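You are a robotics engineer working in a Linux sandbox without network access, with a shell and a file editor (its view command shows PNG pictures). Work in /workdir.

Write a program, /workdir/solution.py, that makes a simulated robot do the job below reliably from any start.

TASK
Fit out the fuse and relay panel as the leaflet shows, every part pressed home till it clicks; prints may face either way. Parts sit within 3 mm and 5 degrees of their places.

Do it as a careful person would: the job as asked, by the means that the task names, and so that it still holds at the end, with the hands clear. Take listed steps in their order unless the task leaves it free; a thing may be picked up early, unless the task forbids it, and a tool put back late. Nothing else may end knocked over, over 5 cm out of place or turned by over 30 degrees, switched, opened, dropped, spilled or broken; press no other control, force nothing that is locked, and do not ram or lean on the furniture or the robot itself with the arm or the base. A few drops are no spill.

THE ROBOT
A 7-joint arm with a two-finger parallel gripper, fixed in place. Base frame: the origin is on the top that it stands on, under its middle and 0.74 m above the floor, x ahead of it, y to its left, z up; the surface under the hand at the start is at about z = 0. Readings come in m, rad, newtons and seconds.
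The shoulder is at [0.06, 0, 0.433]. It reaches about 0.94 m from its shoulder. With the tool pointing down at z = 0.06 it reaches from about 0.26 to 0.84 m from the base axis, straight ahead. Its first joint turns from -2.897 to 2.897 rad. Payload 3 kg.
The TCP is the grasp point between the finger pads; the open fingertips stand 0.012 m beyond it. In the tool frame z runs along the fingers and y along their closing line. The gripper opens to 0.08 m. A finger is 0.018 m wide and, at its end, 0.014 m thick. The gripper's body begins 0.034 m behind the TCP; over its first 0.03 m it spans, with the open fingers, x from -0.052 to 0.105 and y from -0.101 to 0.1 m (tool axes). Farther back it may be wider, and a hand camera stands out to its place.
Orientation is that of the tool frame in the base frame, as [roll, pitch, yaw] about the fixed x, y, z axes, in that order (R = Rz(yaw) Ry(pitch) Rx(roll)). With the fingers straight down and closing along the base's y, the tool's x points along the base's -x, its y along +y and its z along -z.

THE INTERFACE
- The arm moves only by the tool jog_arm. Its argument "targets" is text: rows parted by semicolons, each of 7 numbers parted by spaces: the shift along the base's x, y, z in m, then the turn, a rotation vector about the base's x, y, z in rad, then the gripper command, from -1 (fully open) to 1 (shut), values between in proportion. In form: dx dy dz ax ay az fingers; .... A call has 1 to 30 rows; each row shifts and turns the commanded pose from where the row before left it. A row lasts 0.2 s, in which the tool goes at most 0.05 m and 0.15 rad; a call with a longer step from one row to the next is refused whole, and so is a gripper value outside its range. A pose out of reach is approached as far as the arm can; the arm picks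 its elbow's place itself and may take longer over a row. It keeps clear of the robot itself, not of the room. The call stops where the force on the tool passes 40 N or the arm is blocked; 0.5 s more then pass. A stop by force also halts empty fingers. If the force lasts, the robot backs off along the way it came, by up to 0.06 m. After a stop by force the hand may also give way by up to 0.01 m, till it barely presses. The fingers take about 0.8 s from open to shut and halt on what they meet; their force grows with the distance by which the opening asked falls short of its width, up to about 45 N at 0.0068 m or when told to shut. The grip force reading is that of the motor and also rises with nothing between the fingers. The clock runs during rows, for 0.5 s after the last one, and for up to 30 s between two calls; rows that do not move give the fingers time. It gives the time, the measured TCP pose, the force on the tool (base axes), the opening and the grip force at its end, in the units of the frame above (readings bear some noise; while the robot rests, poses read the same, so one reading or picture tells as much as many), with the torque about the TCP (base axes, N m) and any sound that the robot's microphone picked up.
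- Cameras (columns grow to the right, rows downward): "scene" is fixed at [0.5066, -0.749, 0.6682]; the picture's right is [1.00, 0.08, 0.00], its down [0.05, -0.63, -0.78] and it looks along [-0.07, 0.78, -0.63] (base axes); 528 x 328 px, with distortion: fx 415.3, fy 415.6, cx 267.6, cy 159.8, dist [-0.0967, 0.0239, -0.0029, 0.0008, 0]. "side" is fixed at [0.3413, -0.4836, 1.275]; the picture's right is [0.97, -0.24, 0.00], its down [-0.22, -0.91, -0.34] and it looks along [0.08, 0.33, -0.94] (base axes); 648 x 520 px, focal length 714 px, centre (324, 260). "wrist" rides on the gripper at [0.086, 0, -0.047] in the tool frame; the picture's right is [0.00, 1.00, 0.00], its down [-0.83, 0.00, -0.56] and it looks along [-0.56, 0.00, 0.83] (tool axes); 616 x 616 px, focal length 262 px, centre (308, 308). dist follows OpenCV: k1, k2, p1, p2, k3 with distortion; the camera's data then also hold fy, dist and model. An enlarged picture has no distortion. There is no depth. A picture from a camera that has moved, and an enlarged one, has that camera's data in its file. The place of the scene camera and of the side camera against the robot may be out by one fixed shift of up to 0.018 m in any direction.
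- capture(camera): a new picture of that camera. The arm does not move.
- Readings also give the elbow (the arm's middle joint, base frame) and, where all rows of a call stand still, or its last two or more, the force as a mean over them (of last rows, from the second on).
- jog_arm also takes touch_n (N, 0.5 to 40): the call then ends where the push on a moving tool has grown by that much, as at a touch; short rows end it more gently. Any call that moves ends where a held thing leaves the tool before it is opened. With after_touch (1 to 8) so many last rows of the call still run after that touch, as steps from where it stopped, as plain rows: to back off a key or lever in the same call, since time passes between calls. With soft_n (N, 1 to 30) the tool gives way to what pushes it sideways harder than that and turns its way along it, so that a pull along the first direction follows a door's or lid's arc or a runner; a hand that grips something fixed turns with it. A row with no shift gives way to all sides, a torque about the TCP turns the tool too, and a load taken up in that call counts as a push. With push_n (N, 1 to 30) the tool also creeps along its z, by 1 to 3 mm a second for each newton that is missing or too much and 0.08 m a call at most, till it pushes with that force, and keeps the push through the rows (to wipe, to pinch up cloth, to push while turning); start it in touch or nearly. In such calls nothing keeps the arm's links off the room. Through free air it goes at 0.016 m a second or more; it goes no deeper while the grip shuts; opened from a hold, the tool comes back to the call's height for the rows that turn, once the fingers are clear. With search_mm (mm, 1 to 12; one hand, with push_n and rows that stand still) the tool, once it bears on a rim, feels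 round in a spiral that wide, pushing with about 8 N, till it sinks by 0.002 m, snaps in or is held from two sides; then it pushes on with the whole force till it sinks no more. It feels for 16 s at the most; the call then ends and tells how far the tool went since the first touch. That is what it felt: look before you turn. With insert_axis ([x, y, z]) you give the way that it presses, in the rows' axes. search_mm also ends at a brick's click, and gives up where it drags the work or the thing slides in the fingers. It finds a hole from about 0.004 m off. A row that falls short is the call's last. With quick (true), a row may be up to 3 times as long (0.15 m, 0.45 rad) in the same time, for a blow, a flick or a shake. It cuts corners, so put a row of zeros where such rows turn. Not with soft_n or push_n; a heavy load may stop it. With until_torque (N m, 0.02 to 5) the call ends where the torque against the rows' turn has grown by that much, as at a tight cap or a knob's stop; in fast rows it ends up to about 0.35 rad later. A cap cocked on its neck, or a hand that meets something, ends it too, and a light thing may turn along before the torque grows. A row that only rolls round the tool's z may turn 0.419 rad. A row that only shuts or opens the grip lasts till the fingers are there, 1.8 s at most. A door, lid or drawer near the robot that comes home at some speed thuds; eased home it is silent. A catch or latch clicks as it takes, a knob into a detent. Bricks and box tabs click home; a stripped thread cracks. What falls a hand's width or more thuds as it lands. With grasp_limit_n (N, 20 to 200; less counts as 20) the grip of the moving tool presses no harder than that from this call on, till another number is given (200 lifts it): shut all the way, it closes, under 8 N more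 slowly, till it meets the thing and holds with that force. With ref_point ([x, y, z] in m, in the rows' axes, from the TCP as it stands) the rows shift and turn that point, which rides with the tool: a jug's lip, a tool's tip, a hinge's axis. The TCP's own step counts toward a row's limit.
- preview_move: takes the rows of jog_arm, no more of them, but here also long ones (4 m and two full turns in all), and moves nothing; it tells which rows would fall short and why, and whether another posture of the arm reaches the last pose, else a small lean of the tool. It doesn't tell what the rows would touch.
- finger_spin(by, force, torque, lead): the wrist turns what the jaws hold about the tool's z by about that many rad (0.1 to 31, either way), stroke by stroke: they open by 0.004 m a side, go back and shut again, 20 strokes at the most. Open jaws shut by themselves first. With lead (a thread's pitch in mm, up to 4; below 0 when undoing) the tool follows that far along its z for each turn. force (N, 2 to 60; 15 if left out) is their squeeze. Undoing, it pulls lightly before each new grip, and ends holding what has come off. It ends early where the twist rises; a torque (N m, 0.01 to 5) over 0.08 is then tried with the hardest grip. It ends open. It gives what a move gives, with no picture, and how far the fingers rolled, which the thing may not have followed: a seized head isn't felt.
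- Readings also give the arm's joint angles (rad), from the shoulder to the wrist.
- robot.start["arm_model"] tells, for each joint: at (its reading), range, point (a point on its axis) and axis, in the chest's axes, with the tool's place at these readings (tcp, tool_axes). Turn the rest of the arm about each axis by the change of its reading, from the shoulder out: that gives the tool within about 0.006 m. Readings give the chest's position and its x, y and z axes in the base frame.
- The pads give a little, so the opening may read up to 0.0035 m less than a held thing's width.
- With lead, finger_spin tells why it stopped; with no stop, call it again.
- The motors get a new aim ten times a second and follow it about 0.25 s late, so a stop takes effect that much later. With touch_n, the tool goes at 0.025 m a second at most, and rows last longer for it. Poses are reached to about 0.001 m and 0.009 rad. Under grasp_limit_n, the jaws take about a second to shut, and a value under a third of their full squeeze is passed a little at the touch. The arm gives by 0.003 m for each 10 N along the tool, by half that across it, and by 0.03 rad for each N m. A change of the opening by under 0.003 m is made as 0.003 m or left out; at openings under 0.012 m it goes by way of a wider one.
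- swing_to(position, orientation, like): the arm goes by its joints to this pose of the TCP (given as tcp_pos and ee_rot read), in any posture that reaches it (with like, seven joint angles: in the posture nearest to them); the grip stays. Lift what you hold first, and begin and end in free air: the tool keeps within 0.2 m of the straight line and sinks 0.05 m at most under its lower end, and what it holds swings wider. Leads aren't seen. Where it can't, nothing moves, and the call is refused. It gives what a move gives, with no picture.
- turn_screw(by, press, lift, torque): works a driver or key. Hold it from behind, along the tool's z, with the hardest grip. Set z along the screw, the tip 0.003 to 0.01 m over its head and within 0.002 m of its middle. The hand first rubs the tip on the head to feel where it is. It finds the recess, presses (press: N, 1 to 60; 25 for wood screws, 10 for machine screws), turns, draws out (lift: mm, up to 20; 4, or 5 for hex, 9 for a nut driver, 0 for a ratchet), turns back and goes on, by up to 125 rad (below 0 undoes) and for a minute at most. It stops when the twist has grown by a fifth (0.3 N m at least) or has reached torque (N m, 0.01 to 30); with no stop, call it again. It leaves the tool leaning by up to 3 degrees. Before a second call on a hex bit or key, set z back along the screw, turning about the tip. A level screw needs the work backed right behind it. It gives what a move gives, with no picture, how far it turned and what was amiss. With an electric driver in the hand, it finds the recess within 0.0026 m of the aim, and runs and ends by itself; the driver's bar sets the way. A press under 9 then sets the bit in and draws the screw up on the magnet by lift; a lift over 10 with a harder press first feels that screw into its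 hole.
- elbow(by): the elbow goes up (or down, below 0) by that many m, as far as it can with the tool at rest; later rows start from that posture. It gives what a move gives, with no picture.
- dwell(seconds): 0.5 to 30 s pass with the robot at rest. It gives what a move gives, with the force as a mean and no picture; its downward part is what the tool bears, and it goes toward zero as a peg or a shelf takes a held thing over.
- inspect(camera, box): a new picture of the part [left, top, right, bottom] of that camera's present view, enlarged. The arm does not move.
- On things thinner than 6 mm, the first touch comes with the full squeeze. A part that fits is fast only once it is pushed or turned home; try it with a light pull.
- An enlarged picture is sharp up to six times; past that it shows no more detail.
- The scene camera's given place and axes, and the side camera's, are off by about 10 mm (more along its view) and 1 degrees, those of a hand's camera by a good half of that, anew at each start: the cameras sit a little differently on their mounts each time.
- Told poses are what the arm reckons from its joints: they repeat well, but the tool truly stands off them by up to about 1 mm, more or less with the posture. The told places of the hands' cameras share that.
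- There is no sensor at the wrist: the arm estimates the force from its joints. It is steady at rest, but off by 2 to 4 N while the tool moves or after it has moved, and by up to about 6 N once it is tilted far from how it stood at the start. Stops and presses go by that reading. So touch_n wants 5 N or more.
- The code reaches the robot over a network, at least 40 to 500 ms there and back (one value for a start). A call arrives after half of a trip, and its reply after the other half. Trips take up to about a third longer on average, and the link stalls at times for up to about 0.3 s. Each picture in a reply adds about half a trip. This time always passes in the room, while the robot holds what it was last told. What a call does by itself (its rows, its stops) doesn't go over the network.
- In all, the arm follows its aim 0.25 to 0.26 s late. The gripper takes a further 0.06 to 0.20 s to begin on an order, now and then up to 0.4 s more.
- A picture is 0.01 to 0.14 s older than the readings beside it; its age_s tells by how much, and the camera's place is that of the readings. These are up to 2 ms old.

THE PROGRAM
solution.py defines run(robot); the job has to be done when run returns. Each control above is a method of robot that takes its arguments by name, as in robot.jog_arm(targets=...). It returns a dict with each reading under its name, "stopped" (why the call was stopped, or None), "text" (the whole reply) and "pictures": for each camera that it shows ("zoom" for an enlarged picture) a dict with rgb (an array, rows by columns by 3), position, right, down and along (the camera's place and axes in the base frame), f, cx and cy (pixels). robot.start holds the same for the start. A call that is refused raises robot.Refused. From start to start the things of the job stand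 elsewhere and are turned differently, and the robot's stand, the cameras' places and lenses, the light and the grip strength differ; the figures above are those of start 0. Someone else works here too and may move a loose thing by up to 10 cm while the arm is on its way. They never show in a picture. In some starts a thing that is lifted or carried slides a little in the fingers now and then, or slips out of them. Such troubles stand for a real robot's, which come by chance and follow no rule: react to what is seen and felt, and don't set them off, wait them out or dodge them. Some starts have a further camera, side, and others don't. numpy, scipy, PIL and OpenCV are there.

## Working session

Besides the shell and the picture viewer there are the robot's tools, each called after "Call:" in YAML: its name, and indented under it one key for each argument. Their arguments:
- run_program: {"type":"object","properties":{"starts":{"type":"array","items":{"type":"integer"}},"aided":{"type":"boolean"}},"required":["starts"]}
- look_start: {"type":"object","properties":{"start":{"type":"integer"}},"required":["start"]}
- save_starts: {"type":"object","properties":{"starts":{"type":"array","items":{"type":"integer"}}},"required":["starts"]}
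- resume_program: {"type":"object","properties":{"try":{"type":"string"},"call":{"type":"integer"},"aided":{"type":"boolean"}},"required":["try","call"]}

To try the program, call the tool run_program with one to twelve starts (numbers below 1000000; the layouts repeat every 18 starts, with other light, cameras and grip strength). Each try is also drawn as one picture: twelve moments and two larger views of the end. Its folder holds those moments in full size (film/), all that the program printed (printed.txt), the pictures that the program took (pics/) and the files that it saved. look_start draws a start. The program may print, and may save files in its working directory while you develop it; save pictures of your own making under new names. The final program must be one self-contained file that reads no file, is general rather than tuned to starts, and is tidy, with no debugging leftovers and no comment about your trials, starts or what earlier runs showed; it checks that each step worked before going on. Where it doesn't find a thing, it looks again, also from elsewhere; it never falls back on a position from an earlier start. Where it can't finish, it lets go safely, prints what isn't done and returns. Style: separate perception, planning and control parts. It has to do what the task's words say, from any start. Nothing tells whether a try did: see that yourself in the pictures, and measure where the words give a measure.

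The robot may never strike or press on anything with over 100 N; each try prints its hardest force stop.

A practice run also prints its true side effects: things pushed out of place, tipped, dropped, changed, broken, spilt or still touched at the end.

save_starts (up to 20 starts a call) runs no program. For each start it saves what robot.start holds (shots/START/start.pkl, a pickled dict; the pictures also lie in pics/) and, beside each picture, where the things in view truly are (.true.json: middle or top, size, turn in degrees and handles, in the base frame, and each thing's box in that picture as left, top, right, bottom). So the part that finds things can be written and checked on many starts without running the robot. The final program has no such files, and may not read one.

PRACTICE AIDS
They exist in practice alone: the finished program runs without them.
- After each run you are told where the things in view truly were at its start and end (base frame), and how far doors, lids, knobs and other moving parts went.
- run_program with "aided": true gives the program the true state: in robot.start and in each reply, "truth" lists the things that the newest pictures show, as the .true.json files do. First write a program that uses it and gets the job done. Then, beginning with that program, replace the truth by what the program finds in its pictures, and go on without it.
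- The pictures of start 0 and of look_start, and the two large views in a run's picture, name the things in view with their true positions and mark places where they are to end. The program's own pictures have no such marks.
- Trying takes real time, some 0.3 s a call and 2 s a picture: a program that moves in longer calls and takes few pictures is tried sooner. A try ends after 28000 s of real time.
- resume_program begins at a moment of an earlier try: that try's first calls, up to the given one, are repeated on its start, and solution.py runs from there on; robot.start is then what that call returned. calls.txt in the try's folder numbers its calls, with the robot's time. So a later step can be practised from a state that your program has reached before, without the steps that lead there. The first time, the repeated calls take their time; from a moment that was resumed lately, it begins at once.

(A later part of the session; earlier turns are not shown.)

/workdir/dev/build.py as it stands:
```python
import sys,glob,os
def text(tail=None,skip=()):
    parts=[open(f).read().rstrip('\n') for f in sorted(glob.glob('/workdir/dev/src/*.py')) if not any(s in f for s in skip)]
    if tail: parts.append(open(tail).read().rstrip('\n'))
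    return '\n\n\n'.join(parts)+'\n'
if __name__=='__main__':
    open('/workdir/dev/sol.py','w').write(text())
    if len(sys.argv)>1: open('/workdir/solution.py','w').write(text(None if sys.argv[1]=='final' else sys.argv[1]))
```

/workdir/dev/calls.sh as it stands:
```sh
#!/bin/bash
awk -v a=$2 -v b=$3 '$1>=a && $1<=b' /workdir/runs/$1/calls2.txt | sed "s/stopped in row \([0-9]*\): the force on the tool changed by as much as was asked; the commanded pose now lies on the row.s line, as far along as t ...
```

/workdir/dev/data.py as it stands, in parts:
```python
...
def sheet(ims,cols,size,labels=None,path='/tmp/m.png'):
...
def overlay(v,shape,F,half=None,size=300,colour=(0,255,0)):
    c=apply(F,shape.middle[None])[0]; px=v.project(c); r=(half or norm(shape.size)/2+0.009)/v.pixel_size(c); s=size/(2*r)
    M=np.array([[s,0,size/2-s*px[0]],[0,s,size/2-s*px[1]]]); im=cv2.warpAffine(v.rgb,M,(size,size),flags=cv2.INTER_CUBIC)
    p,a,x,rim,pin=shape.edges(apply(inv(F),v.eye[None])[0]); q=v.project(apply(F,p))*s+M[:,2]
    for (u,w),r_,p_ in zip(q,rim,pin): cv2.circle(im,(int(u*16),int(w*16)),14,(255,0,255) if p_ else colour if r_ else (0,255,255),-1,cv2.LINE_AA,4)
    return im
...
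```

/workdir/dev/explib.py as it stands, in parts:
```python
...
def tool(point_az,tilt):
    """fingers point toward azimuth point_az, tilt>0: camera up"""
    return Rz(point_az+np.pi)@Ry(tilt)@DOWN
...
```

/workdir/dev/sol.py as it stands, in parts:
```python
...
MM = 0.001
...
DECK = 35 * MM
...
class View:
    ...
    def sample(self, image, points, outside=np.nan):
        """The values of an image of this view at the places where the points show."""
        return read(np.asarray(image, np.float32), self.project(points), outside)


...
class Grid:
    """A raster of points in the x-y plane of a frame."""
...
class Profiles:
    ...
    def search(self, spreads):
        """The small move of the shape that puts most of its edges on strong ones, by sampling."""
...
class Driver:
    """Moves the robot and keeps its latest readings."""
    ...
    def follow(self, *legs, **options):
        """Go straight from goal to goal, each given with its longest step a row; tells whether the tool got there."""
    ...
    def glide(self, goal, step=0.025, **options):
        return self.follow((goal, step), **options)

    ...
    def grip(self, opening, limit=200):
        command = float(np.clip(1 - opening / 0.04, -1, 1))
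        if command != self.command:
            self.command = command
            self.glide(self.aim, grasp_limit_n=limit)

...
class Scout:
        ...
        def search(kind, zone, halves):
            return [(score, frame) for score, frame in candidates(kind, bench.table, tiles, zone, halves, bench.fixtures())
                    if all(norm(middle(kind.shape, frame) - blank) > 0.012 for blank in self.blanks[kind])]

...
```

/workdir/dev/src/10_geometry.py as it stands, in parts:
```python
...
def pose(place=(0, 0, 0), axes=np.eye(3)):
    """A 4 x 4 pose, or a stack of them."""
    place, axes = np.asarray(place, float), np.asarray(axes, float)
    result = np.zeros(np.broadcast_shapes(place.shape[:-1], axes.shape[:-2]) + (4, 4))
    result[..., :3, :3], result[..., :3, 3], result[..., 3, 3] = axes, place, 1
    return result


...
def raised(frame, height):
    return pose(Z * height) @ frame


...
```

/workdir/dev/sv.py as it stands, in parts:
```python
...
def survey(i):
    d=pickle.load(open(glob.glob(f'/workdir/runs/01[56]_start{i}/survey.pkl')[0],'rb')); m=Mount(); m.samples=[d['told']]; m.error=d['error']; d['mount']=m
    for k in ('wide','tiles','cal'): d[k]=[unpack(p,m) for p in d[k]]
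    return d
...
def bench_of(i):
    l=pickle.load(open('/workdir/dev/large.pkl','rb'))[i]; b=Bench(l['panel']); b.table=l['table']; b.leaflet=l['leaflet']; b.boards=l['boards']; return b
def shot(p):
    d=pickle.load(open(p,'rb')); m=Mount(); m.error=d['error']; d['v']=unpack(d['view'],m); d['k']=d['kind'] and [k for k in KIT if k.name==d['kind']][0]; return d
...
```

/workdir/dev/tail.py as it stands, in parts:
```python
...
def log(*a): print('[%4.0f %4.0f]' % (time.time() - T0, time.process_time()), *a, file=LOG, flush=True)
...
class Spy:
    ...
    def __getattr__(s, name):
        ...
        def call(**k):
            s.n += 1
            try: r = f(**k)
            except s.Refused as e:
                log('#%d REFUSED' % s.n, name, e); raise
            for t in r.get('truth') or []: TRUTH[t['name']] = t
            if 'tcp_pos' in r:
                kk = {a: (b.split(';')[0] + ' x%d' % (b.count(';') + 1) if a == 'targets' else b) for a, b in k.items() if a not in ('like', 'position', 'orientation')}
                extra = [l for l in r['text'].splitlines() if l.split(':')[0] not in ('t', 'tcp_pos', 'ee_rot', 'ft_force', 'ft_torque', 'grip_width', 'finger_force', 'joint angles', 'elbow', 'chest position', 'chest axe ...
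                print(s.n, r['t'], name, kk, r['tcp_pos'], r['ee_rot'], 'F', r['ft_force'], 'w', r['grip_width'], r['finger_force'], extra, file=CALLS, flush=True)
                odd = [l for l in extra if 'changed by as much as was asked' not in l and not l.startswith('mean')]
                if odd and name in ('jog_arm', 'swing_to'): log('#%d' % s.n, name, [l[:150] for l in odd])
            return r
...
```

View /workdir/runs/019_start0/film.png

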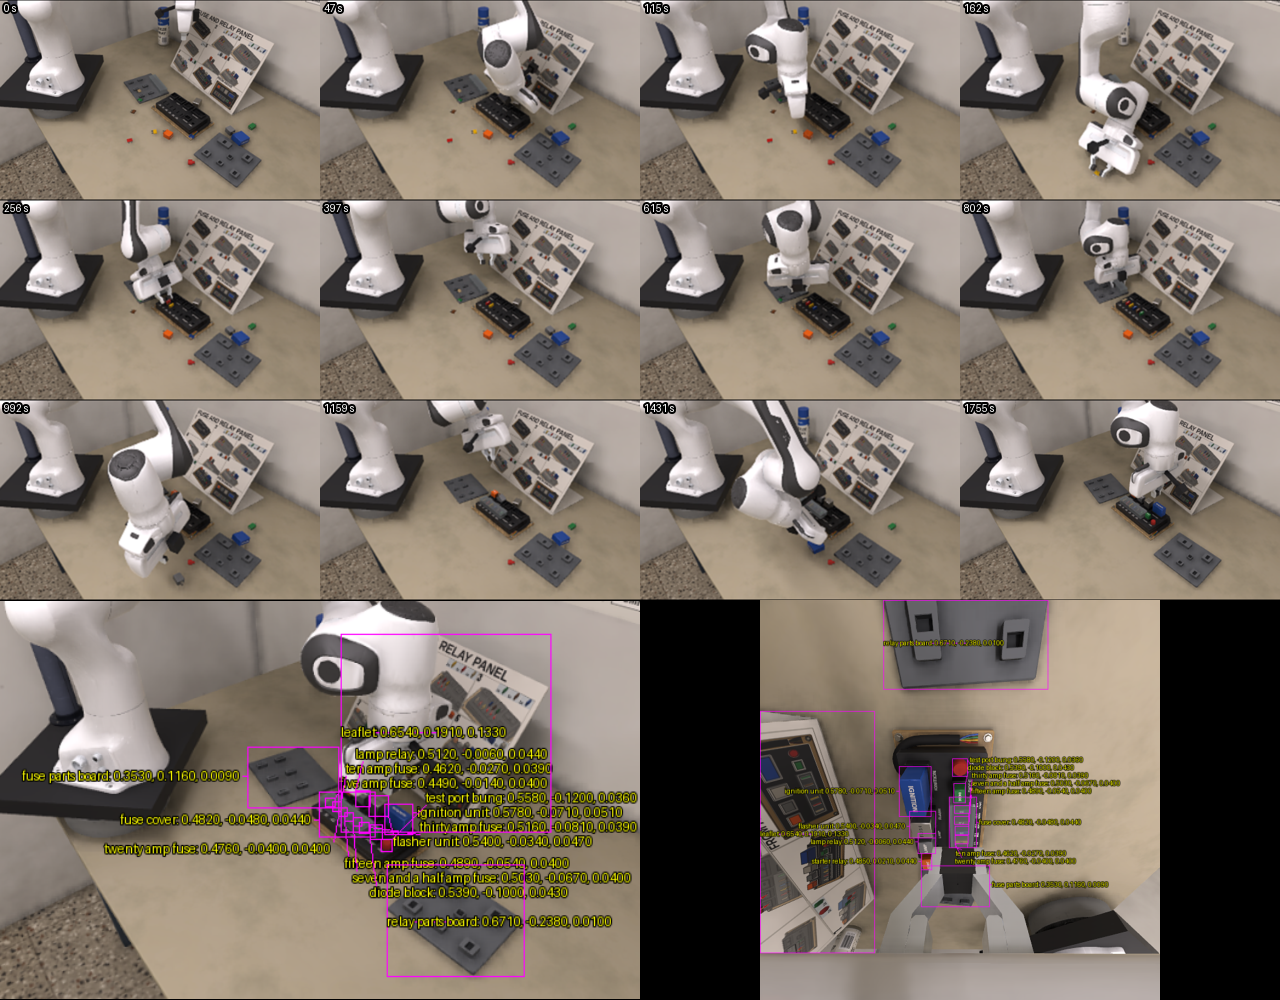

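```bash
cd /workdir; sed -i "s/odd = \[l for l in extra if 'changed by as much as was asked' not in l and not l.startswith('mean')\]/odd = [l for l in extra if 'changed by as much as was asked' not in l and not l.startswith(('mean', 'stops so far'))]/" dev/tail.py
cat > dev/brief.py <<'EOF'
import sys,re,glob
def brief(run,only=None):
    out=[]
    for l in open(f'/workdir/runs/{run}/log.txt'):
        l=l.rstrip(); l=re.sub(r"(, )?'stops so far[^']*'(, )?",'',l)
        if l.endswith('[]') and 'missing' not in l: continue
        l=re.sub(r'^\[ *\d+ +\d+\] ','',l); l=re.sub(r' +',' ',l).replace('[ ','[').replace('-0. ','0 ').replace('. ',' ').replace('.]',']')
        if only and not re.search(only,l): continue
        out.append(l[:170])
    return out
if __name__=='__main__':
    only=sys.argv[2] if len(sys.argv)>2 else None
    lo,hi=(int(sys.argv[3]),int(sys.argv[4])) if len(sys.argv)>4 else (0,10**9)
    for d in sorted(glob.glob('/workdir/runs/'+sys.argv[1])):
        print('==',d.split('/')[-1])
        for l in brief(d.split('/')[-1],only):
            m=re.match(r'#(\d+)',l)
            if m and not lo<=int(m.group(1))<=hi: continue
            print(l)
EOF
python3 dev/brief.py 019_start0 'held|insert|press|TROU|stopped|thud|False|DONE|take' 395 668; python3 dev/brief.py '019_start[18]*' 'held|insert|TROU|stopped|thud|False|GAVE|DONE|clicks 0'
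```

```text
== 019_start0
#396 take fuse cover FIT cost 0.7 lean 0->0 closing [0 -1 -0] [0 0 13.6]
#408 held 0.19 [-0.3 -0.2 0 0 0.2 -0.3] err [-0.3 0 -0.3] tilt 0/0
#409 insert [0 0] left -0.7 [-2.8 -1.6 8.6] 32.0
#415 press 18 left 0.1 [0.6 -2.7 0.9] clicks 1
#416 DONE fuse cover
#425 take starter relay move cost 1.2 lean 0->0 closing [1 0 0] [0 15 14.5]
#447 take starter relay FIT cost 0.9 lean 52->38 closing [1 0 -0] [0 5.3 21.5]
#462 held 0.35 [0.2 -2.2 0 3.9 0 0 ] err [0.2 0.9 -0.9] tilt 0/0
#463 insert [0 0] left 3.2 [-0.2 -0.4 1.4] 23.4
#469 press 18 left -0.5 [-1.2 -3.3 2.3] clicks 1
#470 DONE starter relay
#478 take lamp relay move cost 0.9 lean 0->0 closing [1 0 0] [0 2.8 22 ]
#498 take lamp relay FIT cost 3.8 lean 44->46 closing [1 0 -0] [0 5.7 38.5]
#512 held 0.47 [0.3 -0.1 -0.7 1.4 -0.2 -0.1] err [-0.5 -0.2 0.4] tilt 0/0
#513 insert [0 0] left -0.5 [0.6 -1.1 11.4] 22.7
#520 press 18 left 3.5 [0.2 -2.6 0.7] clicks 1
#521 press TROUBLE the lamp relay did not go home
#529 take lamp relay move cost 2.3 lean 0->46 closing [0 1 0] [0.5 0 3 ]
#548 take lamp relay FIT cost 1.0 lean 2->10 closing [0 -1 -0] [-0.6 0 22 ]
#559 held 0.28 [4.7 -0.1 -0.4 -0.1 -5.4 -0.1] err [5.1 -4.5 -4 ] tilt 0/99
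#560 insert [0 0] left 6.0 [-0.4 -3.3 1.6] 19.2
#562 insert [1 0] left 2.3 [0.3 -1.5 2 ] 19.2
#568 press 18 left 6.0 [0.8 -2.9 1.4] clicks 0
#569 press 27 left 6.1 [0.1 -3.8 2.2] clicks 0
#570 press 34 left 6.0 [-0.3 -3.1 1.7] clicks 0
#571 press TROUBLE the lamp relay did not go home
#580 take lamp relay move cost 1.1 lean 0->31 closing [0 1 0] [-7.4 0 10.7]
#602 take lamp relay FIT cost 0.8 lean 44->46 closing [0 1 0] [-3.7 0 21 ]
#616 held 0.28 [-2.8 0.2 -1.8 0 13.1 0.2] err [0.6 -0.3 -0.1] tilt 0/0
#617 insert [0 0] left 0.2 [1.9 -2.6 9.7] 19.5
#626 press 18 left -0.4 [0.3 -3.2 1.5] clicks 1
#627 DONE lamp relay
#634 take flasher unit move cost 0.8 lean 0->0 closing [0 1 0] [-12 0 17]
#653 take flasher unit FIT cost 0.7 lean 52->38 closing [0 1 0] [-2.3 0 21.5]
#667 held 0.27 [4 -0.1 0 -0.1 5.5 0.2] err [-0.3 1.3 0.6] tilt 0/0
#668 insert [0 0] left -0.5 [-0.6 -3.4 7.7] 25.3
== 019_start12
#105 held 0.58 [-0.1 -0.1 0.4 1.3 -0.2 0 ] err [0.7 -0.2 0 ] tilt 0/1
#106 insert [0 0] left 0.0 [-1.8 1.4 10.9] 18.2
#115 DONE 20 A fuse
#161 held 0.62 [0.2 0.3 -0.1 2.5 -0.2 0.1] err [0 -1.2 0.1] tilt 0/2
#162 insert [0 0] left 0.4 [-1.3 -0.1 10.9] 18.2
#171 DONE 10 A fuse
#215 held 0.50 [0.3 0.3 0.2 0.4 0 0.1] err [-0.3 -0.3 0.2] tilt 0/2
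#216 insert [0 0] left 0.1 [-2.4 0.1 12.1] 18.2
#225 press TROUBLE the 5 A fuse did not go home
#259 sight TROUBLE the 5 A fuse is not where it was
#260 take TROUBLE the 5 A fuse is not where it was
#282 held 0.73 [0.1 0.6 -0.4 -1 -0.1 0 ] err [0.7 -0.7 0.8] tilt 0/1
#283 insert [0 0] left 0.6 [-3.2 1.9 12.7] 18.2
#292 DONE 5 A fuse
#330 jog_arm ['stopped in row 16: the force on the tool passed its limit at 40 N (the readings are from after the stop); the commanded pose is now the measured one']
#338 held 0.61 [0 -0.7 -0.1 3.5 0.1 0.1] err [0.5 0.2 0.4] tilt 0/1
#339 insert [0 0] left 0.3 [-2.8 1.5 14.2] 18.2
#346 DONE 15 A fuse
#392 held 0.71 [0 -0.1 0.1 1.7 0.1 0 ] err [0 0.2 -0.1] tilt 0/1
#393 insert [0 0] left -0.0 [-2.8 3.2 14.6] 18.2
#400 DONE 7.5 A fuse
#442 held 0.56 [-0.1 0.5 -0.2 -4 0 0.1] err [-0.1 0.3 0.1] tilt 0/1
#443 insert [0 0] left 0.6 [-3.8 3.3 14.5] 18.2
#450 DONE 30 A fuse
#472 held 0.12 [1.8 -0.2 3.6 0.2 -0.9 0.3] err [0.7 0.2 -0.5] tilt 0/0
#473 insert [0 0] left -0.6 [-2 1.5 13.6] 32.7
#480 DONE fuse cover
#524 held 0.21 [0 -1.4 0.2 -4.8 0 0.1] err [0.7 -0.3 0.3] tilt 0/0
#525 insert [0 0] left 4.0 [-4.4 -0.5 2.1] 23.6
#527 insert [1 0] left -0.5 [-3.8 -1 9.5] 23.6
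#534 press 18 left 3.4 [-1.1 0 0.3] clicks 0
#536 DONE starter relay
#578 held 0.36 [0.1 -1 0.1 3.5 -0.1 0 ] err [0.3 -1 -0.4] tilt 0/1
#579 insert [0 0] left 4.1 [-4.4 -0.5 3.3] 22.8
#581 insert [1 0] left -0.7 [-0.9 -0.5 10.1] 22.8
#588 press 18 left 3.2 [-0.9 -0.4 0.6] clicks 0
#590 DONE lamp relay
#632 held 0.29 [-1.6 0.1 -0.9 0.3 6 0.2] err [0.8 0 0.4] tilt 0/1
#633 insert [0 0] left 4.5 [-1.1 -1.1 3.2] 25.5
#635 insert [1 0] left 4.6 [-1.6 -0.5 3.6] 25.5
#637 insert [-1 0] left 4.6 [-2.1 0 2.8] 25.5
#639 insert [0 1] left 4.4 [-1.9 -1.2 2.8] 25.5
#641 insert [0 -1] left 4.6 [-2 -1.5 2.5] 25.5
#643 insert [2 0] left 5.3 [-0.8 -0.2 2.6] 25.5
#645 insert [-2 0] left 5.5 [-1.9 -0.1 2.8] 25.5
#647 start TROUBLE the flasher unit would not go in
#675 held 0.28 [0.5 0 -0.7 -0.3 9.6 -0.1] err [0.7 -0.3 0.2] tilt 0/0
#676 insert [0 0] left -0.8 [-1.9 2.6 9.7] 25.5
#683 DONE flasher unit
#725 held 0.31 [0 -1.4 0 3.7 0 0.2] err [0.9 -0.8 -0.1] tilt 0/0
#726 insert [0 0] left 3.8 [-0.4 1 2.1] 45.6
#728 insert [1 0] left 3.7 [-1.1 -0.1 1.2] 45.6
#730 insert [-1 0] left 4.2 [0.1 0.7 1.8] 45.6
#732 insert [0 1] left -3.2 [0 -0.3 1.1] 45.6
#740 DONE ignition unit
#785 held 0.45 [0 -2.2 -0.2 4.9 -0.1 0 ] err [-0.2 -0.9 0.8] tilt 0/1
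#786 insert [0 0] left 3.9 [-2.1 -0.1 1.4] 17.1
#788 insert [1 0] left 5.5 [-0.7 0 1.1] 17.1
#790 insert [-1 0] left -0.7 [0.3 0.3 7 ] 17.1
#798 DONE diode block
#841 held 0.30 [-0.1 -3 0.6 -0.9 0 0 ] err [0.2 -0.3 -0.3] tilt 0/0
#842 insert [0 0] left 1.4 [-1.4 1.6 6 ] 16.0
#849 DONE test port bung
== 019_start8
#107 held 0.52 [-0.2 0.3 -0.2 -0.1 0.1 0 ] err [-0.6 0.5 0.3] tilt 0/2
#108 insert [0 0] left 0.6 [0 2.2 10.9] 18.0
#117 DONE 20 A fuse
#160 held 0.57 [0 0.5 1.1 -1.6 0 0 ] err [0.7 0.6 -1.2] tilt 0/1
#161 insert [0 0] left -0.6 [-0.9 1.1 11.2] 18.3
#170 press TROUBLE the 10 A fuse did not go home
#212 held 0.63 [-0.2 -0.7 -1 -2.7 0.2 0 ] err [-0.6 0.5 1.1] tilt 0/2
#213 insert [0 0] left 0.8 [0.5 1.7 12.4] 18.0
#222 DONE 10 A fuse
#268 held 0.33 [0 -0.8 -0.6 1.6 0.1 0 ] err [-0.3 0.2 0.4] tilt 0/1
#269 insert [0 0] left 0.3 [-0.5 3.4 11.4] 18.3
#278 DONE 5 A fuse
#292 jog_arm ['stopped in row 16: the force on the tool passed its limit at 40 N (the readings are from after the stop); the commanded pose is now the measured one']
#323 held 0.48 [0.1 -0.8 -0.5 5.4 -0.3 0.1] err [0.3 1 0.7] tilt 0/2
#324 jog_arm ['stopped in row 16: the force on the tool passed its limit at 40 N (the readings are from after the stop); the commanded pose is now the measured one']
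#324 insert [0 0] left 0.1 [1 1.4 2.4] 18.0
#331 DONE 15 A fuse
#373 held 0.42 [0 -0.2 -0.8 2.9 0 0.1] err [0.2 0.8 1.2] tilt 0/1
#374 insert [0 0] left -0.2 [-0.3 3.3 12.7] 18.0
#381 DONE 7.5 A fuse
#424 held 0.55 [0 0.2 0.6 -0.9 0.1 0 ] err [0.3 0.6 -0.1] tilt 0/2
#425 insert [0 0] left -0.4 [-0.8 4 11.6] 18.0
#432 DONE 30 A fuse
#454 held 0.16 [0.9 -0.3 -0.6 0.1 2.4 0.3] err [0.4 -1 0.3] tilt 0/0
#455 insert [0 0] left -0.7 [0.5 1.7 9.2] 32.3
#462 DONE fuse cover
#509 held 0.36 [-0.1 -2.5 -0.6 7 0.1 0 ] err [0.7 0.8 0.8] tilt 0/0
#510 insert [0 0] left 5.0 [-0.2 0 2.8] 23.3
#512 insert [1 0] left 0.5 [-1.1 2.2 10.6] 23.3
#519 press 18 left 3.2 [-1.1 2.7 1.2] clicks 0
#521 DONE starter relay
#537 take TROUBLE the fingers did not close on the lamp relay
#537 make_ready TROUBLE the fingers did not close on the lamp relay
#576 held 0.23 [-0.6 -0.2 -1.2 -0.4 3.8 -0.1] err [-1 0.9 -0.4] tilt 0/0
#577 insert [0 0] left -0.2 [-2.3 1.4 9.9] 19.4
#586 DONE lamp relay
#599 reach_down TROUBLE the fingers met something beside the flasher unit
#600 take TROUBLE the fingers met something beside the flasher unit
#600 make_ready TROUBLE the fingers met something beside the flasher unit
#612 reach_down TROUBLE the fingers met something beside the flasher unit
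#613 take TROUBLE the fingers met something beside the flasher unit
#613 make_ready TROUBLE the fingers met something beside the flasher unit
#625 reach_down TROUBLE the fingers met something beside the flasher unit
#626 take TROUBLE the fingers met something beside the flasher unit
#626 make_ready TROUBLE the fingers met something beside the flasher unit
#638 reach_down TROUBLE the fingers met something beside the flasher unit
#639 take TROUBLE the fingers met something beside the flasher unit
#639 make_ready TROUBLE the fingers met something beside the flasher unit
#681 held 0.34 [-0.1 1.4 0.3 2.2 0.3 0.1] err [1.1 0.4 -0.8] tilt 0/0
#682 insert [0 0] left 3.4 [0.2 0 2.1] 25.3
#689 press 18 left 9.0 [-1.5 0.4 1.1] clicks 0
#691 DONE flasher unit
#737 held 0.24 [-0.2 -0.2 -1.3 4.1 0 -0.1] err [0.8 0.1 0.7] tilt 0/0
#738 insert [0 0] left 5.0 [0.5 0.5 0.3] 45.5
#740 insert [1 0] left -2.5 [-0.5 0.4 1.8] 45.5
#748 DONE ignition unit
#791 held 0.44 [0 -1.8 1.1 2.3 0 0.1] err [1 0.4 -0.7] tilt 0/0
#792 insert [0 0] left 3.6 [-1.5 0.8 1.1] 16.9
#794 insert [1 0] left 3.6 [-0.5 -0.2 1.7] 16.9
#796 insert [-1 0] left 3.5 [-2.1 1.4 1.5] 16.9
#798 insert [0 1] left 4.7 [0.4 -0.4 1.1] 16.9
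#800 insert [0 -1] left -1.0 [-0.6 0.8 5.6] 16.9
#808 DONE diode block
#854 held 0.23 [-0.1 -2.5 0.7 -2.2 0.1 0.1] err [0.8 1.6 -0.1] tilt 0/2
#855 insert [0 0] left -0.4 [0.5 6.8 12.2] 15.8
#862 DONE test port bung
```

```bash
cd /workdir; sed -i "s#| cut#| sed \"s/'stops so far[^']*'//; s/stopped in row \\\\([0-9]*\\\\): the force on the tool passed[^']*/FORCE \\\\1/\" | cut#" dev/calls.sh; dev/calls.sh 019_start0 242 245; echo; dev/calls.sh 019_start12 328 331; echo;  dev/calls.sh 019_start8 290 293;  dev/calls.sh 019_start8 324 324; echo; dev/calls.sh 019_start12 525 536; echo; dev/calls.sh 019_start12 216 225; python3 dev/brief.py 019_start12 . 215 262
```

```text
242 473.4 {'0.000064 -0.000066 -0.014031 0.000042 -0.000039 -0.000129 1.000000 x5'} [0.44, -0.0048, 0.0918] [3.142, 0.709, 2.36] F [-0.2, -2.7, 1.4] w 0.0182 45.1 []
244 478.6 {'0 0 -0.004843 0 0 0 1.000000 x16', 'touch_n': 16} [0.4398, -0.0049, 0.0507] [3.142, 0.712, 2.356] F [0.4, -1.4, 1.3] w 0.0182 44.7 [, 'FORCE 16']
245 480.1 {'0 0 0 0 0 0 0.422500 x1', 'grasp_limit_n': 200} [0.4398, -0.005, 0.0506] [-3.14, 0.712, 2.356] F [0.0, -1.9, 1.3] w 0.023 0.0 [, ]

328 505.6 {'0 0 -0.010833 0 0 0 0.347500 x6'} [0.0542, -0.5463, 0.0601] [-3.138, -0.911, -2.148] F [-3.3, -0.6, 0.8] w 0.0262 0.0 []
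330 509.5 {'0.000006 0.000030 -0.004444 0 0 -0.000434 0.347500 x18', 'touch_n': 6} [0.0544, -0.5464, 0.0148] [-3.14, -0.909, -2.147] F [-3.3, -0.7, 0.0] w 0.0262 0.1 [, 'FORCE 16']
331 510.6 {'0 0 0 0 0 0 1.000000 x1', 'grasp_limit_n': 200} [0.0544, -0.5464, 0.0148] [-3.14, -0.909, -2.147] F [-3.3, -0.7, 0.0] w 0.0182 34.0 [, ]

290 504.2 {'0 0 -0.010833 0 0 0 0.347500 x6'} [0.1292, -0.4149, 0.0581] [3.142, 0.0, 1.119] F [-0.1, 1.7, -1.2] w 0.026 0.0 []
292 508.4 {'0.000032 -0.000026 -0.004444 0 0 0.000394 0.347500 x18', 'touch_n': 6} [0.1292, -0.4148, 0.013] [3.14, 0.0, 1.119] F [-1.8, 0.7, 0.5] w 0.026 0.0 [, 'FORCE 16']
293 509.5 {'0 0 0 0 0 0 1.000000 x1', 'grasp_limit_n': 200} [0.1292, -0.4148, 0.0131] [3.14, 0.0, 1.119] F [-1.7, 0.6, 0.5] w 0.018 40.0 [, ]
324 565.5 {'0 0 -0.004843 0 0 0 1.000000 x16', 'touch_n': 16} [0.2577, -0.3956, 0.0528] [-3.14, 0.621, -1.573] F [1.0, 1.4, 2.4] w 0.018 39.6 [, 'FORCE 16']

525 836.3 {'0 0 -0.004571 0 0 0 1.000000 x17', 'touch_n': 16} [0.3637, -0.3285, 0.0647] [3.14, 0.801, 0.002] F [-4.4, -0.5, 2.1] w 0.0236 34.5 [, "STOP 16"]
526 837.2 {'0.000050 0.000181 0.001980 0.000556 -0.000601 -0.000436 1.000000 x2'} [0.3641, -0.3277, 0.0686] [3.14, 0.801, 0.004] F [-3.9, -0.6, 0.0] w 0.0236 34.3 []
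527 840.0 {'-0.001000 -0.000002 0 0 0 0 1.000000 x11', 'touch_n': 16} [0.3637, -0.3278, 0.0602] [3.138, 0.803, 0.002] F [-3.8, -1.0, 9.5] w 0.0236 33.3 []
528 841.7 {'0 0 0 0 0 0 0.300000 x1', 'grasp_limit_n': 200} [0.3636, -0.3278, 0.0602] [3.14, 0.801, 0.003] F [-3.9, -0.5, 1.5] w 0.0285 0.0 [, ]
529 843.6 {'0 0 0.005000 0 0 0 0.300000 x7'} [0.3643, -0.328, 0.1711] [3.14, 0.801, 0.003] F [-3.9, -1.3, 0.4] w 0.0285 0.0 []
530 844.8 {'0 0 0 0 0 0 1.000000 x1', 'grasp_limit_n': 200} [0.3646, -0.3281, 0.1711] [3.14, 0.801, 0.003] F [-3.7, -1.3, 0.4] w 0.0 23.5 [, ]
531 846.3 swing_to {} [0.3676, -0.2965, 0.1532] [2.962, 0.407, -0.763] F [-2.8, 0.3, 0.9] w 0.0 23.7 []
532 847.8 swing_to {} [0.3588, -0.3285, 0.1862] [-3.138, -0.002, -1.573] F [-1.1, -0.2, 0.9] w 0.0 23.3 []
533 849.3 {'0 0 -0.016300 0 0 0 1.000000 x5'} [0.359, -0.3283, 0.1048] [-3.139, 0.0, -1.569] F [-1.2, -0.2, 0.8] w 0.0 23.3 []
534 853.5 {'0 0 -0.004375 0 0 0 1.000000 x27', 'touch_n': 18} [0.359, -0.3285, 0.0781] [-3.139, 0.0, -1.569] F [-1.1, 0.0, 0.3] w 0.0 23.0 [, "STOP 18"]
535 856.8 {'0 0 0 0 0 0 1.000000 x17', 'touch_n': 27} [0.3585, -0.3287, 0.0747] [-3.141, 0.0, -1.569] F [-1.3, 0.5, 2.3] w 0.0 23.2 ['heard: snap', , "STOP 13"]
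536 858.7 {'0 0 0.005000 0 0 0 1.000000 x7'} [0.3579, -0.3279, 0.1863] [3.138, 0.0, -1.569] F [-1.4, -1.0, -0.5] w 0.0 23.8 []

216 328.8 {'0 0 -0.004843 0 0 0 1.000000 x16', 'touch_n': 16} [0.3069, -0.3151, 0.0507] [-3.141, 0.625, 1.571] F [-2.4, 0.1, 12.1] w 0.0182 34.0 []
217 330.2 {'0 0 0 0 0 0 0.422500 x1', 'grasp_limit_n': 200} [0.3069, -0.315, 0.0509] [-3.141, 0.625, 1.571] F [-2.9, -0.4, 1.2] w 0.0232 0.0 []
218 332.1 {'0 0 0.005000 0 0 0 0.422500 x7'} [0.3076, -0.3146, 0.1605] [-3.141, 0.621, 1.574] F [-2.0, 0.1, 0.5] w 0.0232 0.1 []
219 333.3 {'0 0 0 0 0 0 1.000000 x1', 'grasp_limit_n': 200} [0.3077, -0.3147, 0.1603] [3.142, 0.623, 1.573] F [-2.2, 0.1, 0.6] w 0.0 24.6 []
220 335.1 swing_to {} [0.2674, -0.2964, 0.0925] [-2.958, 0.104, 2.035] F [-2.3, -0.3, 2.3] w 0.0 25.6 []
221 336.9 swing_to {} [0.2945, -0.2878, 0.0996] [3.11, -0.079, 2.56] F [-1.5, -0.7, 1.0] w 0.0 24.9 []
222 338.7 swing_to {} [0.3082, -0.327, 0.1724] [-3.14, -0.002, -3.14] F [-0.6, 1.1, 1.1] w 0.0 24.8 []
223 340.2 {'0 0 -0.016300 0 0 0 1.000000 x5'} [0.308, -0.3277, 0.0903] [-3.14, 0.0, 3.14] F [-2.0, 0.2, 1.7] w 0.0 24.3 []
224 344.5 {'0 0 -0.004080 0 0 0 1.000000 x26', 'touch_n': 18} [0.3081, -0.3281, 0.0619] [-3.14, 0.0, 3.14] F [-1.9, 0.2, 3.4] w 0.0 24.9 ['heard: snap', "STOP 18"]
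225 346.5 {'0 0 0.005000 0 0 0 1.000000 x7'} [0.3069, -0.3262, 0.1714] [-3.141, -0.006, -3.133] F [-1.7, -0.6, 0.8] w 0.0 24.6 []
== 019_start12
#215 held 0.50 [0.3 0.3 0.2 0.4 0 0.1] err [-0.3 -0.3 0.2] tilt 0/2
#216 insert [0 0] left 0.1 [-2.4 0.1 12.1] 18.2
#224 jog_arm ['heard: snap']
#224 press 18 left 1.5 [-1.9 0.2 3.4] clicks 1
#225 press TROUBLE the 5 A fuse did not go home
#233 examine 5 A fuse True 0.52 [-72.6 -22.8 41.3] [0 0 -1] err [-0.2 -0.7 4.2] tilt 180/0
#233 take 5 A fuse move cost 3.2 lean 15->14 closing [-1 0 -0] [0 2.5 -4.4]
#237 sight [0.4 0.7 0 ] -0.3
#238 down 0.0 [-0.1 -0.4 -0.5 -0.1 0 0.1]
#240 jog_arm ['heard: pop']
#240 took 18.2 of 19.1
#254 examine 5 A fuse True 0.31 [50 -285 12] [0.08 0.28 0.96] err [7.8 -0.1 6.6] tilt 17/87
#254 take 5 A fuse FIT cost 3.5 lean 22->10 closing [0 -1 -0] [-13.4 0 21.1]
#259 sight TROUBLE the 5 A fuse is not where it was
#260 take TROUBLE the 5 A fuse is not where it was
end 849 439924
```

```bash
cd /workdir; python3 dev/brief.py 019_start8 . 522 560;  python3 dev/brief.py 019_start8 . 587 665; dev/calls.sh 019_start8 534 536;  dev/calls.sh 019_start8 597 599; python3 dev/brief.py 019_start0 . 470 602 | grep -v 'sight\|down\|panel'; ls runs/019_start8 | head -80 | tr '\n' ' '
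```

```text
== 019_start8
#529 examine lamp relay True 0.35 [137.3 -103.7 14.7] [0.57 0.82 -0.01] err [0.4 -0.5 -0.3] tilt 91/90
#529 take lamp relay move cost 2.6 lean 10->1 closing [-1 0 -0] [0 4.8 14.8]
#533 sight [0.4 -0.2 0 ] -0.0
#534 down 0.0 [-0.1 -0.4 -0.7 0 0 0 ]
#537 take TROUBLE the fingers did not close on the lamp relay
#537 make_ready TROUBLE the fingers did not close on the lamp relay
#544 examine lamp relay True 0.36 [136.2 -106.6 12 ] [-1 0 0] err [0.4 -0.4 -0.1] tilt 90/90
#544 take lamp relay move cost 0.8 lean 0->0 closing [0 -1 -0] [-9 0 15]
#548 sight [0.3 -0.3 0 ] -0.1
#549 down 0.0 [0.5 -0.3 -0.5 0 -0.1 0 ]
#551 took 19.1 of 20.0
end 862 445496
== 019_start8
#594 examine flasher unit True 0.21 [283.1 -21.4 17.5] [-0.95 0.32 -0.01] err [0.6 0.1 1.5] tilt 90/90
#594 take flasher unit move cost 1.2 lean 24->14 closing [0 1 0] [-6.8 0 16.9]
#598 sight [0 -0.6 0 ] 0.4
#599 reach_down TROUBLE the fingers met something beside the flasher unit
#600 take TROUBLE the fingers met something beside the flasher unit
#600 make_ready TROUBLE the fingers met something beside the flasher unit
#607 examine flasher unit True 0.23 [283 -21.7 17.3] [-0.94 0.33 0 ] err [0.3 0.2 0.2] tilt 90/90
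#607 take flasher unit move cost 0.9 lean 19->0 closing [0 1 0] [-5 0 17]
#611 sight [-0.1 -0.4 0 ] -0.0
#612 reach_down TROUBLE the fingers met something beside the flasher unit
#613 take TROUBLE the fingers met something beside the flasher unit
#613 make_ready TROUBLE the fingers met something beside the flasher unit
#620 examine flasher unit True 0.21 [283.1 -22.4 17.5] [-0.94 0.34 0 ] err [0.7 0.1 0.5] tilt 90/90
#620 take flasher unit move cost 1.2 lean 24->15 closing [0 1 0] [-6.9 0 17 ]
#624 sight [0.3 -0.2 0 ] 0.3
#625 reach_down TROUBLE the fingers met something beside the flasher unit
#626 take TROUBLE the fingers met something beside the flasher unit
#626 make_ready TROUBLE the fingers met something beside the flasher unit
#633 examine flasher unit True 0.22 [282 -23.7 18.2] [-0.93 0.37 0 ] err [0.3 0.2 1.1] tilt 90/90
#633 take flasher unit move cost 1.3 lean 26->15 closing [0 1 0] [-9.9 0 17 ]
#637 sight [0.2 -0.8 0 ] 0.4
#638 reach_down TROUBLE the fingers met something beside the flasher unit
#639 take TROUBLE the fingers met something beside the flasher unit
#639 make_ready TROUBLE the fingers met something beside the flasher unit
#646 examine flasher unit True 0.27 [283.9 -22.8 13 ] [0 1 0] err [0.6 0.2 -0.1] tilt 90/90
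#646 take flasher unit move cost 0.7 lean 0->0 closing [1 0 0] [0 8 17]
#651 sight [-0.1 0.5 0 ] -0.1
#652 down 0.0 [-0.3 0.1 -0.7 0.1 0.1 -0.1]
#654 took 25.3 of 26.0
end 862 445496
534 953.2 {'0.000042 -0.000025 -0.004444 0 0 -0.000034 0.087068 x14', 'touch_n': 6} [0.1775, -0.5364, 0.0201] [-2.972, 0.0, 1.7] F [-1.6, 3.3, -1.8] w 0.0361 0.2 []
535 954.3 {'0 0 0 0 0 0 1.000000 x1', 'grasp_limit_n': 200} [0.1775, -0.5362, 0.0202] [-2.972, 0.0, 1.7] F [-1.6, 3.1, -1.2] w 0.0196 39.9 [, ]
536 955.4 {'0 0 0 0 0 0 0.087068 x1', 'grasp_limit_n': 200} [0.1774, -0.5362, 0.0201] [-2.972, 0.0, 1.7] F [-1.7, 3.0, -1.6] w 0.0365 0.0 [, ]
597 1066.9 {'0 0 -0.010833 0 0 0 0.172202 x6'} [0.2616, -0.6835, 0.0691] [2.803, -0.248, -1.873] F [-1.2, 1.9, -0.1] w 0.033 0.1 []
599 1069.4 {'-0.000001 -0.000063 -0.004444 0 0 0.000796 0.172202 x14', 'touch_n': 6} [0.2613, -0.684, 0.0452] [2.803, -0.246, -1.864] F [-0.7, 1.3, 1.9] w 0.033 0.2 [, "STOP 7"]
== 019_start0
#470 DONE starter relay
#478 examine lamp relay True 0.40 [174.2 72.6 10 ] [0 1 -0] err [-0.5 1.3 -0.2] tilt 90/91
#478 take lamp relay move cost 0.9 lean 0->0 closing [1 0 0] [0 2.8 22 ]
#486 took 23.4 of 24.0
#498 examine lamp relay True 0.43 [200.8 -199.6 10 ] [0 1 0] err [0.8 0.2 -0.2] tilt 90/90
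#498 take lamp relay FIT cost 3.8 lean 44->46 closing [1 0 -0] [0 5.7 38.5]
#506 took 22.7 of 24.0
#512 held 0.47 [0.3 -0.1 -0.7 1.4 -0.2 -0.1] err [-0.5 -0.2 0.4] tilt 0/0
#513 insert [0 0] left -0.5 [0.6 -1.1 11.4] 22.7
#520 jog_arm ['heard: snap']
#520 press 18 left 3.5 [0.2 -2.6 0.7] clicks 1
#521 press TROUBLE the lamp relay did not go home
#529 examine lamp relay True 0.52 [-33.2 28.4 49 ] [0 0 -1] err [0.1 0.5 9.3] tilt 180/1
#529 take lamp relay move cost 2.3 lean 0->46 closing [0 1 0] [0.5 0 3 ]
#536 jog_arm ['heard: pop']
#536 took 19.2 of 20.0
#548 examine lamp relay True 0.23 [158.8 -271.3 11.6] [-0.18 0.03 0.98] err [6.7 -0.2 -5 ] tilt 11/90
#548 take lamp relay FIT cost 1.0 lean 2->10 closing [0 -1 -0] [-0.6 0 22 ]
#554 took 19.2 of 20.0
#559 held 0.28 [4.7 -0.1 -0.4 -0.1 -5.4 -0.1] err [5.1 -4.5 -4 ] tilt 0/99
#560 insert [0 0] left 6.0 [-0.4 -3.3 1.6] 19.2
#562 insert [1 0] left 2.3 [0.3 -1.5 2 ] 19.2
#568 press 18 left 6.0 [0.8 -2.9 1.4] clicks 0
#569 press 27 left 6.1 [0.1 -3.8 2.2] clicks 0
#570 press 34 left 6.0 [-0.3 -3.1 1.7] clicks 0
#571 press TROUBLE the lamp relay did not go home
#580 examine lamp relay True 0.46 [-33.7 28.2 52 ] [-0.86 0 -0.51] err [-0.1 0.5 0.1] tilt 121/120
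#580 take lamp relay move cost 1.1 lean 0->31 closing [0 1 0] [-7.4 0 10.7]
#587 took 19.5 of 20.1
#602 examine lamp relay True 0.33 [49.4 -239.7 12 ] [-1 0 0] err [0 0.8 -0.2] tilt 90/90
#602 take lamp relay FIT cost 0.8 lean 44->46 closing [0 1 0] [-3.7 0 21 ]
end 880 435768
calls.txt calls2.txt film film.png log.txt pics printed.txt shot_073_sight.pkl shot_097_sight.pkl shot_105_panel.pkl shot_107_held.pkl shot_130_sight.pkl shot_151_sight.pkl shot_158_panel.pkl shot_160_held.pkl shot_182_sight.pkl shot_203_sight.pkl shot_210_panel.pkl shot_212_held.pkl shot_235_sight.pkl shot_258_sight.pkl shot_266_panel.pkl shot_268_held.pkl shot_291_sight.pkl shot_313_sight.pkl shot_321_panel.pkl shot_323_held.pkl shot_343_sight.pkl shot_363_sight.pkl shot_371_panel.pkl shot_373_held.pkl shot_394_sight.pkl shot_415_sight.pkl shot_422_panel.pkl shot_424_held.pkl shot_447_sight.pkl shot_452_panel.pkl shot_454_held.pkl shot_479_sight.pkl shot_500_sight.pkl shot_507_panel.pkl shot_509_held.pkl shot_533_sight.pkl shot_548_sight.pkl shot_566_sight.pkl shot_574_panel.pkl shot_576_held.pkl shot_598_sight.pkl shot_611_sight.pkl shot_624_sight.pkl shot_637_sight.pkl shot_651_sight.pkl shot_671_sight.pkl shot_679_panel.pkl shot_681_held.pkl shot_704_sight.pkl shot_728_sight.pkl shot_735_panel.pkl shot_737_held.pkl shot_761_sight.pkl shot_782_sight.pkl shot_789_panel.pkl shot_791_held.pkl shot_822_sight.pkl shot_845_sight.pkl shot_852_panel.pkl shot_854_held.pkl solution.py state_067.pkl state_091.pkl state_110.pkl state_125.pkl state_147.pkl state_163.pkl state_178.pkl state_198.pkl state_215.pkl state_229.pkl state_253.pkl state_271.pkl 
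```

```bash
cd /workdir; cat > /tmp/a.py <<'EOF'
import sys; sys.path.insert(0,'/workdir/dev')
from sv import *
ims=[];lab=[]
for p in ['019_start8/shot_533_sight','019_start8/shot_598_sight','019_start8/shot_637_sight','019_start8/shot_651_sight','019_start0/shot_512_held','019_start0/shot_667_held','019_start12/shot_632_held','019_start12/shot_675_held']:
    d=shot('/workdir/runs/'+p+'.pkl'); ims.append(overlay(d['v'],d['k'].shape,d['F'],half=0.045,size=380)); lab.append(p[4:])
sheet(ims,4,380,lab)
EOF
python3 /tmp/a.py; ls runs/019_start8/pics | tail -3; du -sh runs/019_start8; df -h /workdir | tail -1
```

```text
914_zoom.png
916_zoom.json
916_zoom.png
131M	runs/019_start8
/dev/vda        252G  4.3G   77G   6% /
```

View /tmp/m.png

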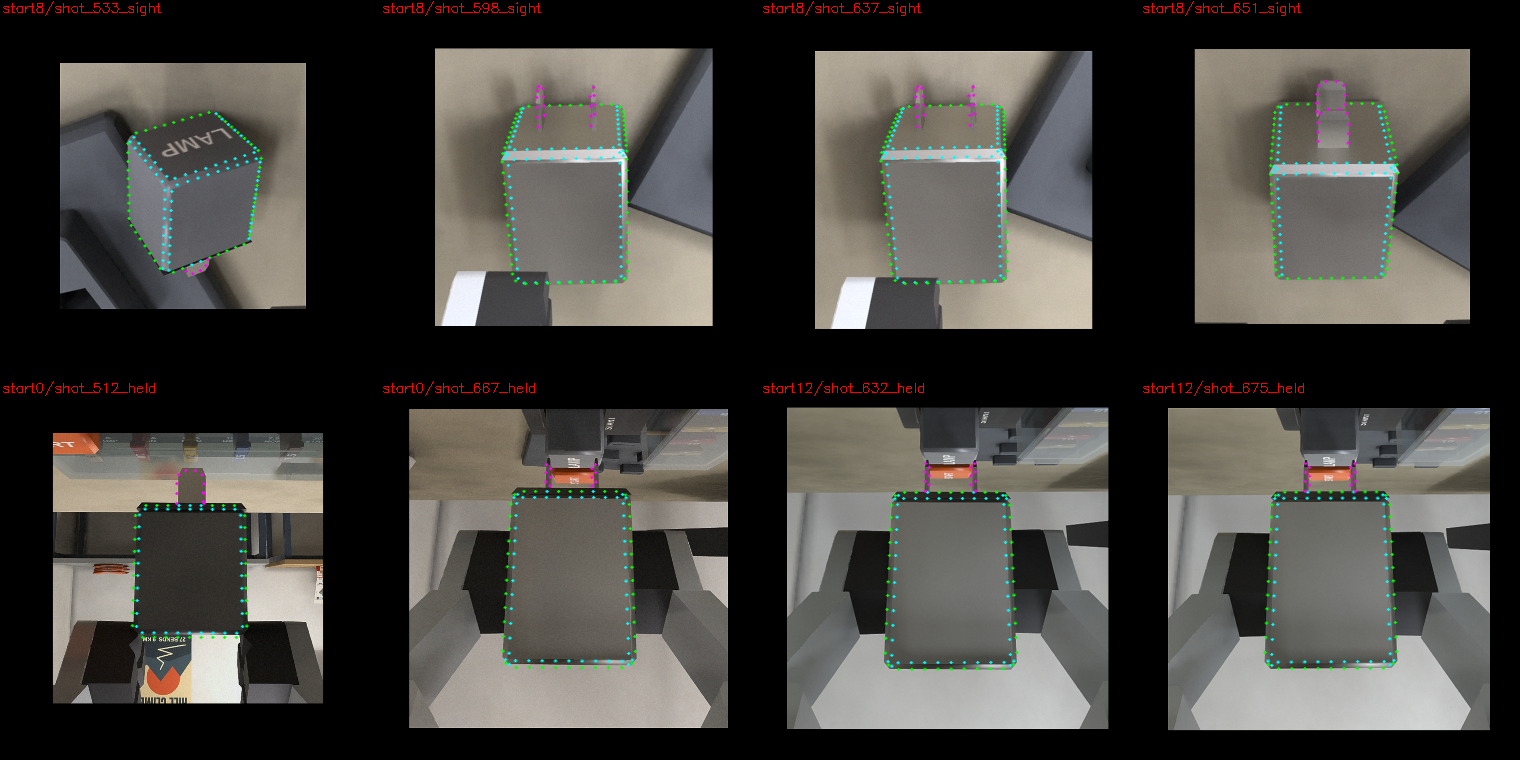

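```bash
cd /workdir; cat > dev/exp_spike.py <<'EOF'
def run(robot):
    d = Driver(robot)
    T = pose((0.42, -0.30, 0.1), d.tool[:3, :3])
    d.glide(raised(T, 0.15)); d.glide(T); d.grip(0)
    low = raised(T, 0.012 - 0.1)
    d.glide(raised(low, 0.01))
    d.follow((raised(low, -0.003), 0.5 * MM))
    print('rest', d.tool[2, 3], d.force, d.reply['stopped'])
    low = raised(low, d.tool[2, 3] - low[2, 3])
    for step in (1.2, 0.6, 0.3):
        for force in (8, 12, 18, 26, 34):
            out = []
            for off in (2.0, 2.25):
                d.glide(raised(low, off * MM), 2 * MM)
                ok = d.follow((raised(low, -1.2 * MM), step * MM), touch_n=force)
                out.append('%s %.1f F%.0f %s' % ('ok' if ok else 'STOP', (d.tool[2, 3] - low[2, 3]) / MM, d.force[2], 'LIMIT' if 'its limit' in d.reply['text'] else ''))
            print(step, force, out)
    d.glide(T)
EOF
python3 dev/build.py dev/exp_spike.py
```

```text
(no output)
```

Call:
run_program:
  starts: [0]
  aided: true

```text
start 0: the program ran to its end; ended at 128 s after 66 calls; force stops 2, the hardest at 40 N; side effects: none; picture: runs/020_start0/film.png
truly, at the start (base frame, m): five amp fuse middle [0.329, 0.08, 0.01], turned -148.0 degrees; ten amp fuse middle [0.342, -0.192, 0.002], turned -68.0 degrees; twenty amp fuse middle [0.421, -0.141, 0.002], turned -166.0 degrees; fifteen amp fuse middle [0.556, -0.157, 0.01], turned 66.0 degrees; seven and a half amp fuse middle [0.325, -0.041, 0.002], turned 162.0 degrees; thirty amp fuse middle [0.346, 0.025, 0.01], turned 56.0 degrees; starter relay middle [0.469, -0.155, 0.01], turned 57.0 degrees; lamp relay middle [0.694, -0.126, 0.01], turned -146.0 degrees; flasher unit middle [0.574, 0.013,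 0.013], turned 63.0 degrees; ignition unit middle [0.719, -0.157, 0.015], turned 36.0 degrees; diode block middle [0.779, -0.089, 0.007], turned -49.0 degrees; test port bung middle [0.554, -0.268, 0.009], turned 1.0 degrees; fuse cover middle [0.406, 0.129, 0.018], turned 121.0 degrees; leaflet middle [0.654, 0.191, 0.133], turned -52.0 degrees; fuse parts board middle [0.354, 0.116, 0.009], turned -56.0 degrees; freeze spray can middle [0.396, 0.537, 0.103], turned -37.0 degrees
truly, at the end (base frame, m): five amp fuse middle [0.329, 0.08, 0.01], turned -148.0 degrees; ten amp fuse middle [0.342, -0.192, 0.002], turned -68.0 degrees; twenty amp fuse middle [0.421, -0.141, 0.002], turned -166.0 degrees; fifteen amp fuse middle [0.556, -0.157, 0.01], turned 66.0 degrees; seven and a half amp fuse middle [0.325, -0.041, 0.002], turned 162.0 degrees; thirty amp fuse middle [0.346, 0.025, 0.01], turned 56.0 degrees; starter relay middle [0.469, -0.155, 0.01], turned 57.0 degrees; lamp relay middle [0.694, -0.126, 0.01], turned -146.0 degrees; flasher unit middle [0.574, 0.013, 0.013], turned 63.0 degrees; ignition unit middle [0.719, -0.157, 0.015], turned 36.0 degrees; diode block middle [0.779, -0.089, 0.007], turned -49.0 degrees; test port bung middle [0.554, -0.268, 0.009], turned 1.0 degrees; fuse cover middle [0.406, 0.129, 0.018], turned 121.0 degrees; relay parts board middle [0.671, -0.238, 0.01], turned -42.0 degrees; fuse parts board middle [0.354, 0.116, 0.009], turned -56.0 degrees
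rest 0.0123 [-1.3  0.4  9.8] None
1.2 8 ['ok 0.1 F3 ', 'ok 0.1 F2 ']
1.2 12 ['STOP 0.1 F-2 LIMIT', 'ok 0.1 F3 ']
1.2 18 ['ok 0.0 F5 ', 'ok 0.1 F2 ']
1.2 26 ['ok 0.0 F4 ', 'ok 0.2 F3 ']
1.2 34 ['ok 0.1 F4 ', 'ok 0.1 F3 ']
0.6 8 ['ok 0.1 F3 ', 'ok 0.3 F1 ']
0.6 12 ['ok 0.0 F2 ', 'ok 0.2 F4 ']
0.6 18 ['ok 0.0 F3 ', 'ok 0.0 F4 ']
0.6 26 ['ok -0.1 F4 ', 'ok -0.1 F5 ']
0.6 34 ['STOP 0.1 F0 LIMIT', 'ok 0.1 F3 ']
0.3 8 ['ok 0.0 F4 ', 'STOP 0.1 F1 ']
0.3 12 ['ok 0.1 F4 ', 'ok 0.3 F6 ']
0.3 18 ['ok 0.1 F5 ', 'ok 0.0 F6 ']
0.3 26 ['ok 0.1 F5 ', 'ok 0.0 F5 ']
0.3 34 ['ok 0.1 F6 ', 'ok 0.3 F6 ']
```

```bash
cd /workdir; cat runs/020_start0/printed.txt
```

```text
rest 0.0123 [-1.3  0.4  9.8] None
1.2 8 ['ok 0.1 F3 ', 'ok 0.1 F2 ']
1.2 12 ['STOP 0.1 F-2 LIMIT', 'ok 0.1 F3 ']
1.2 18 ['ok 0.0 F5 ', 'ok 0.1 F2 ']
1.2 26 ['ok 0.0 F4 ', 'ok 0.2 F3 ']
1.2 34 ['ok 0.1 F4 ', 'ok 0.1 F3 ']
0.6 8 ['ok 0.1 F3 ', 'ok 0.3 F1 ']
0.6 12 ['ok 0.0 F2 ', 'ok 0.2 F4 ']
0.6 18 ['ok 0.0 F3 ', 'ok 0.0 F4 ']
0.6 26 ['ok -0.1 F4 ', 'ok -0.1 F5 ']
0.6 34 ['STOP 0.1 F0 LIMIT', 'ok 0.1 F3 ']
0.3 8 ['ok 0.0 F4 ', 'STOP 0.1 F1 ']
0.3 12 ['ok 0.1 F4 ', 'ok 0.3 F6 ']
0.3 18 ['ok 0.1 F5 ', 'ok 0.0 F6 ']
0.3 26 ['ok 0.1 F5 ', 'ok 0.0 F5 ']
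0.3 34 ['ok 0.1 F6 ', 'ok 0.3 F6 ']
```

```bash
cd /workdir; cat > /tmp/a.py <<'EOF'
import sys; sys.path.insert(0,'/workdir/dev')
from sv import *
d=survey(12); b=bench_of(12)
ims=[]
for v in d['cal'][:1]+d['cal'][4:5]:
    g=Grid(b.panel@pose((0,0.005,DECK)),0.1,0.045,0.00013)
    im=v.sample(v.rgb,g.points)[::-1]
    ims.append(255*(np.nan_to_num(im)/255)**0.55)
sheet(ims,1,1500)
EOF
python3 /tmp/a.py
```

```text
(no output)
```

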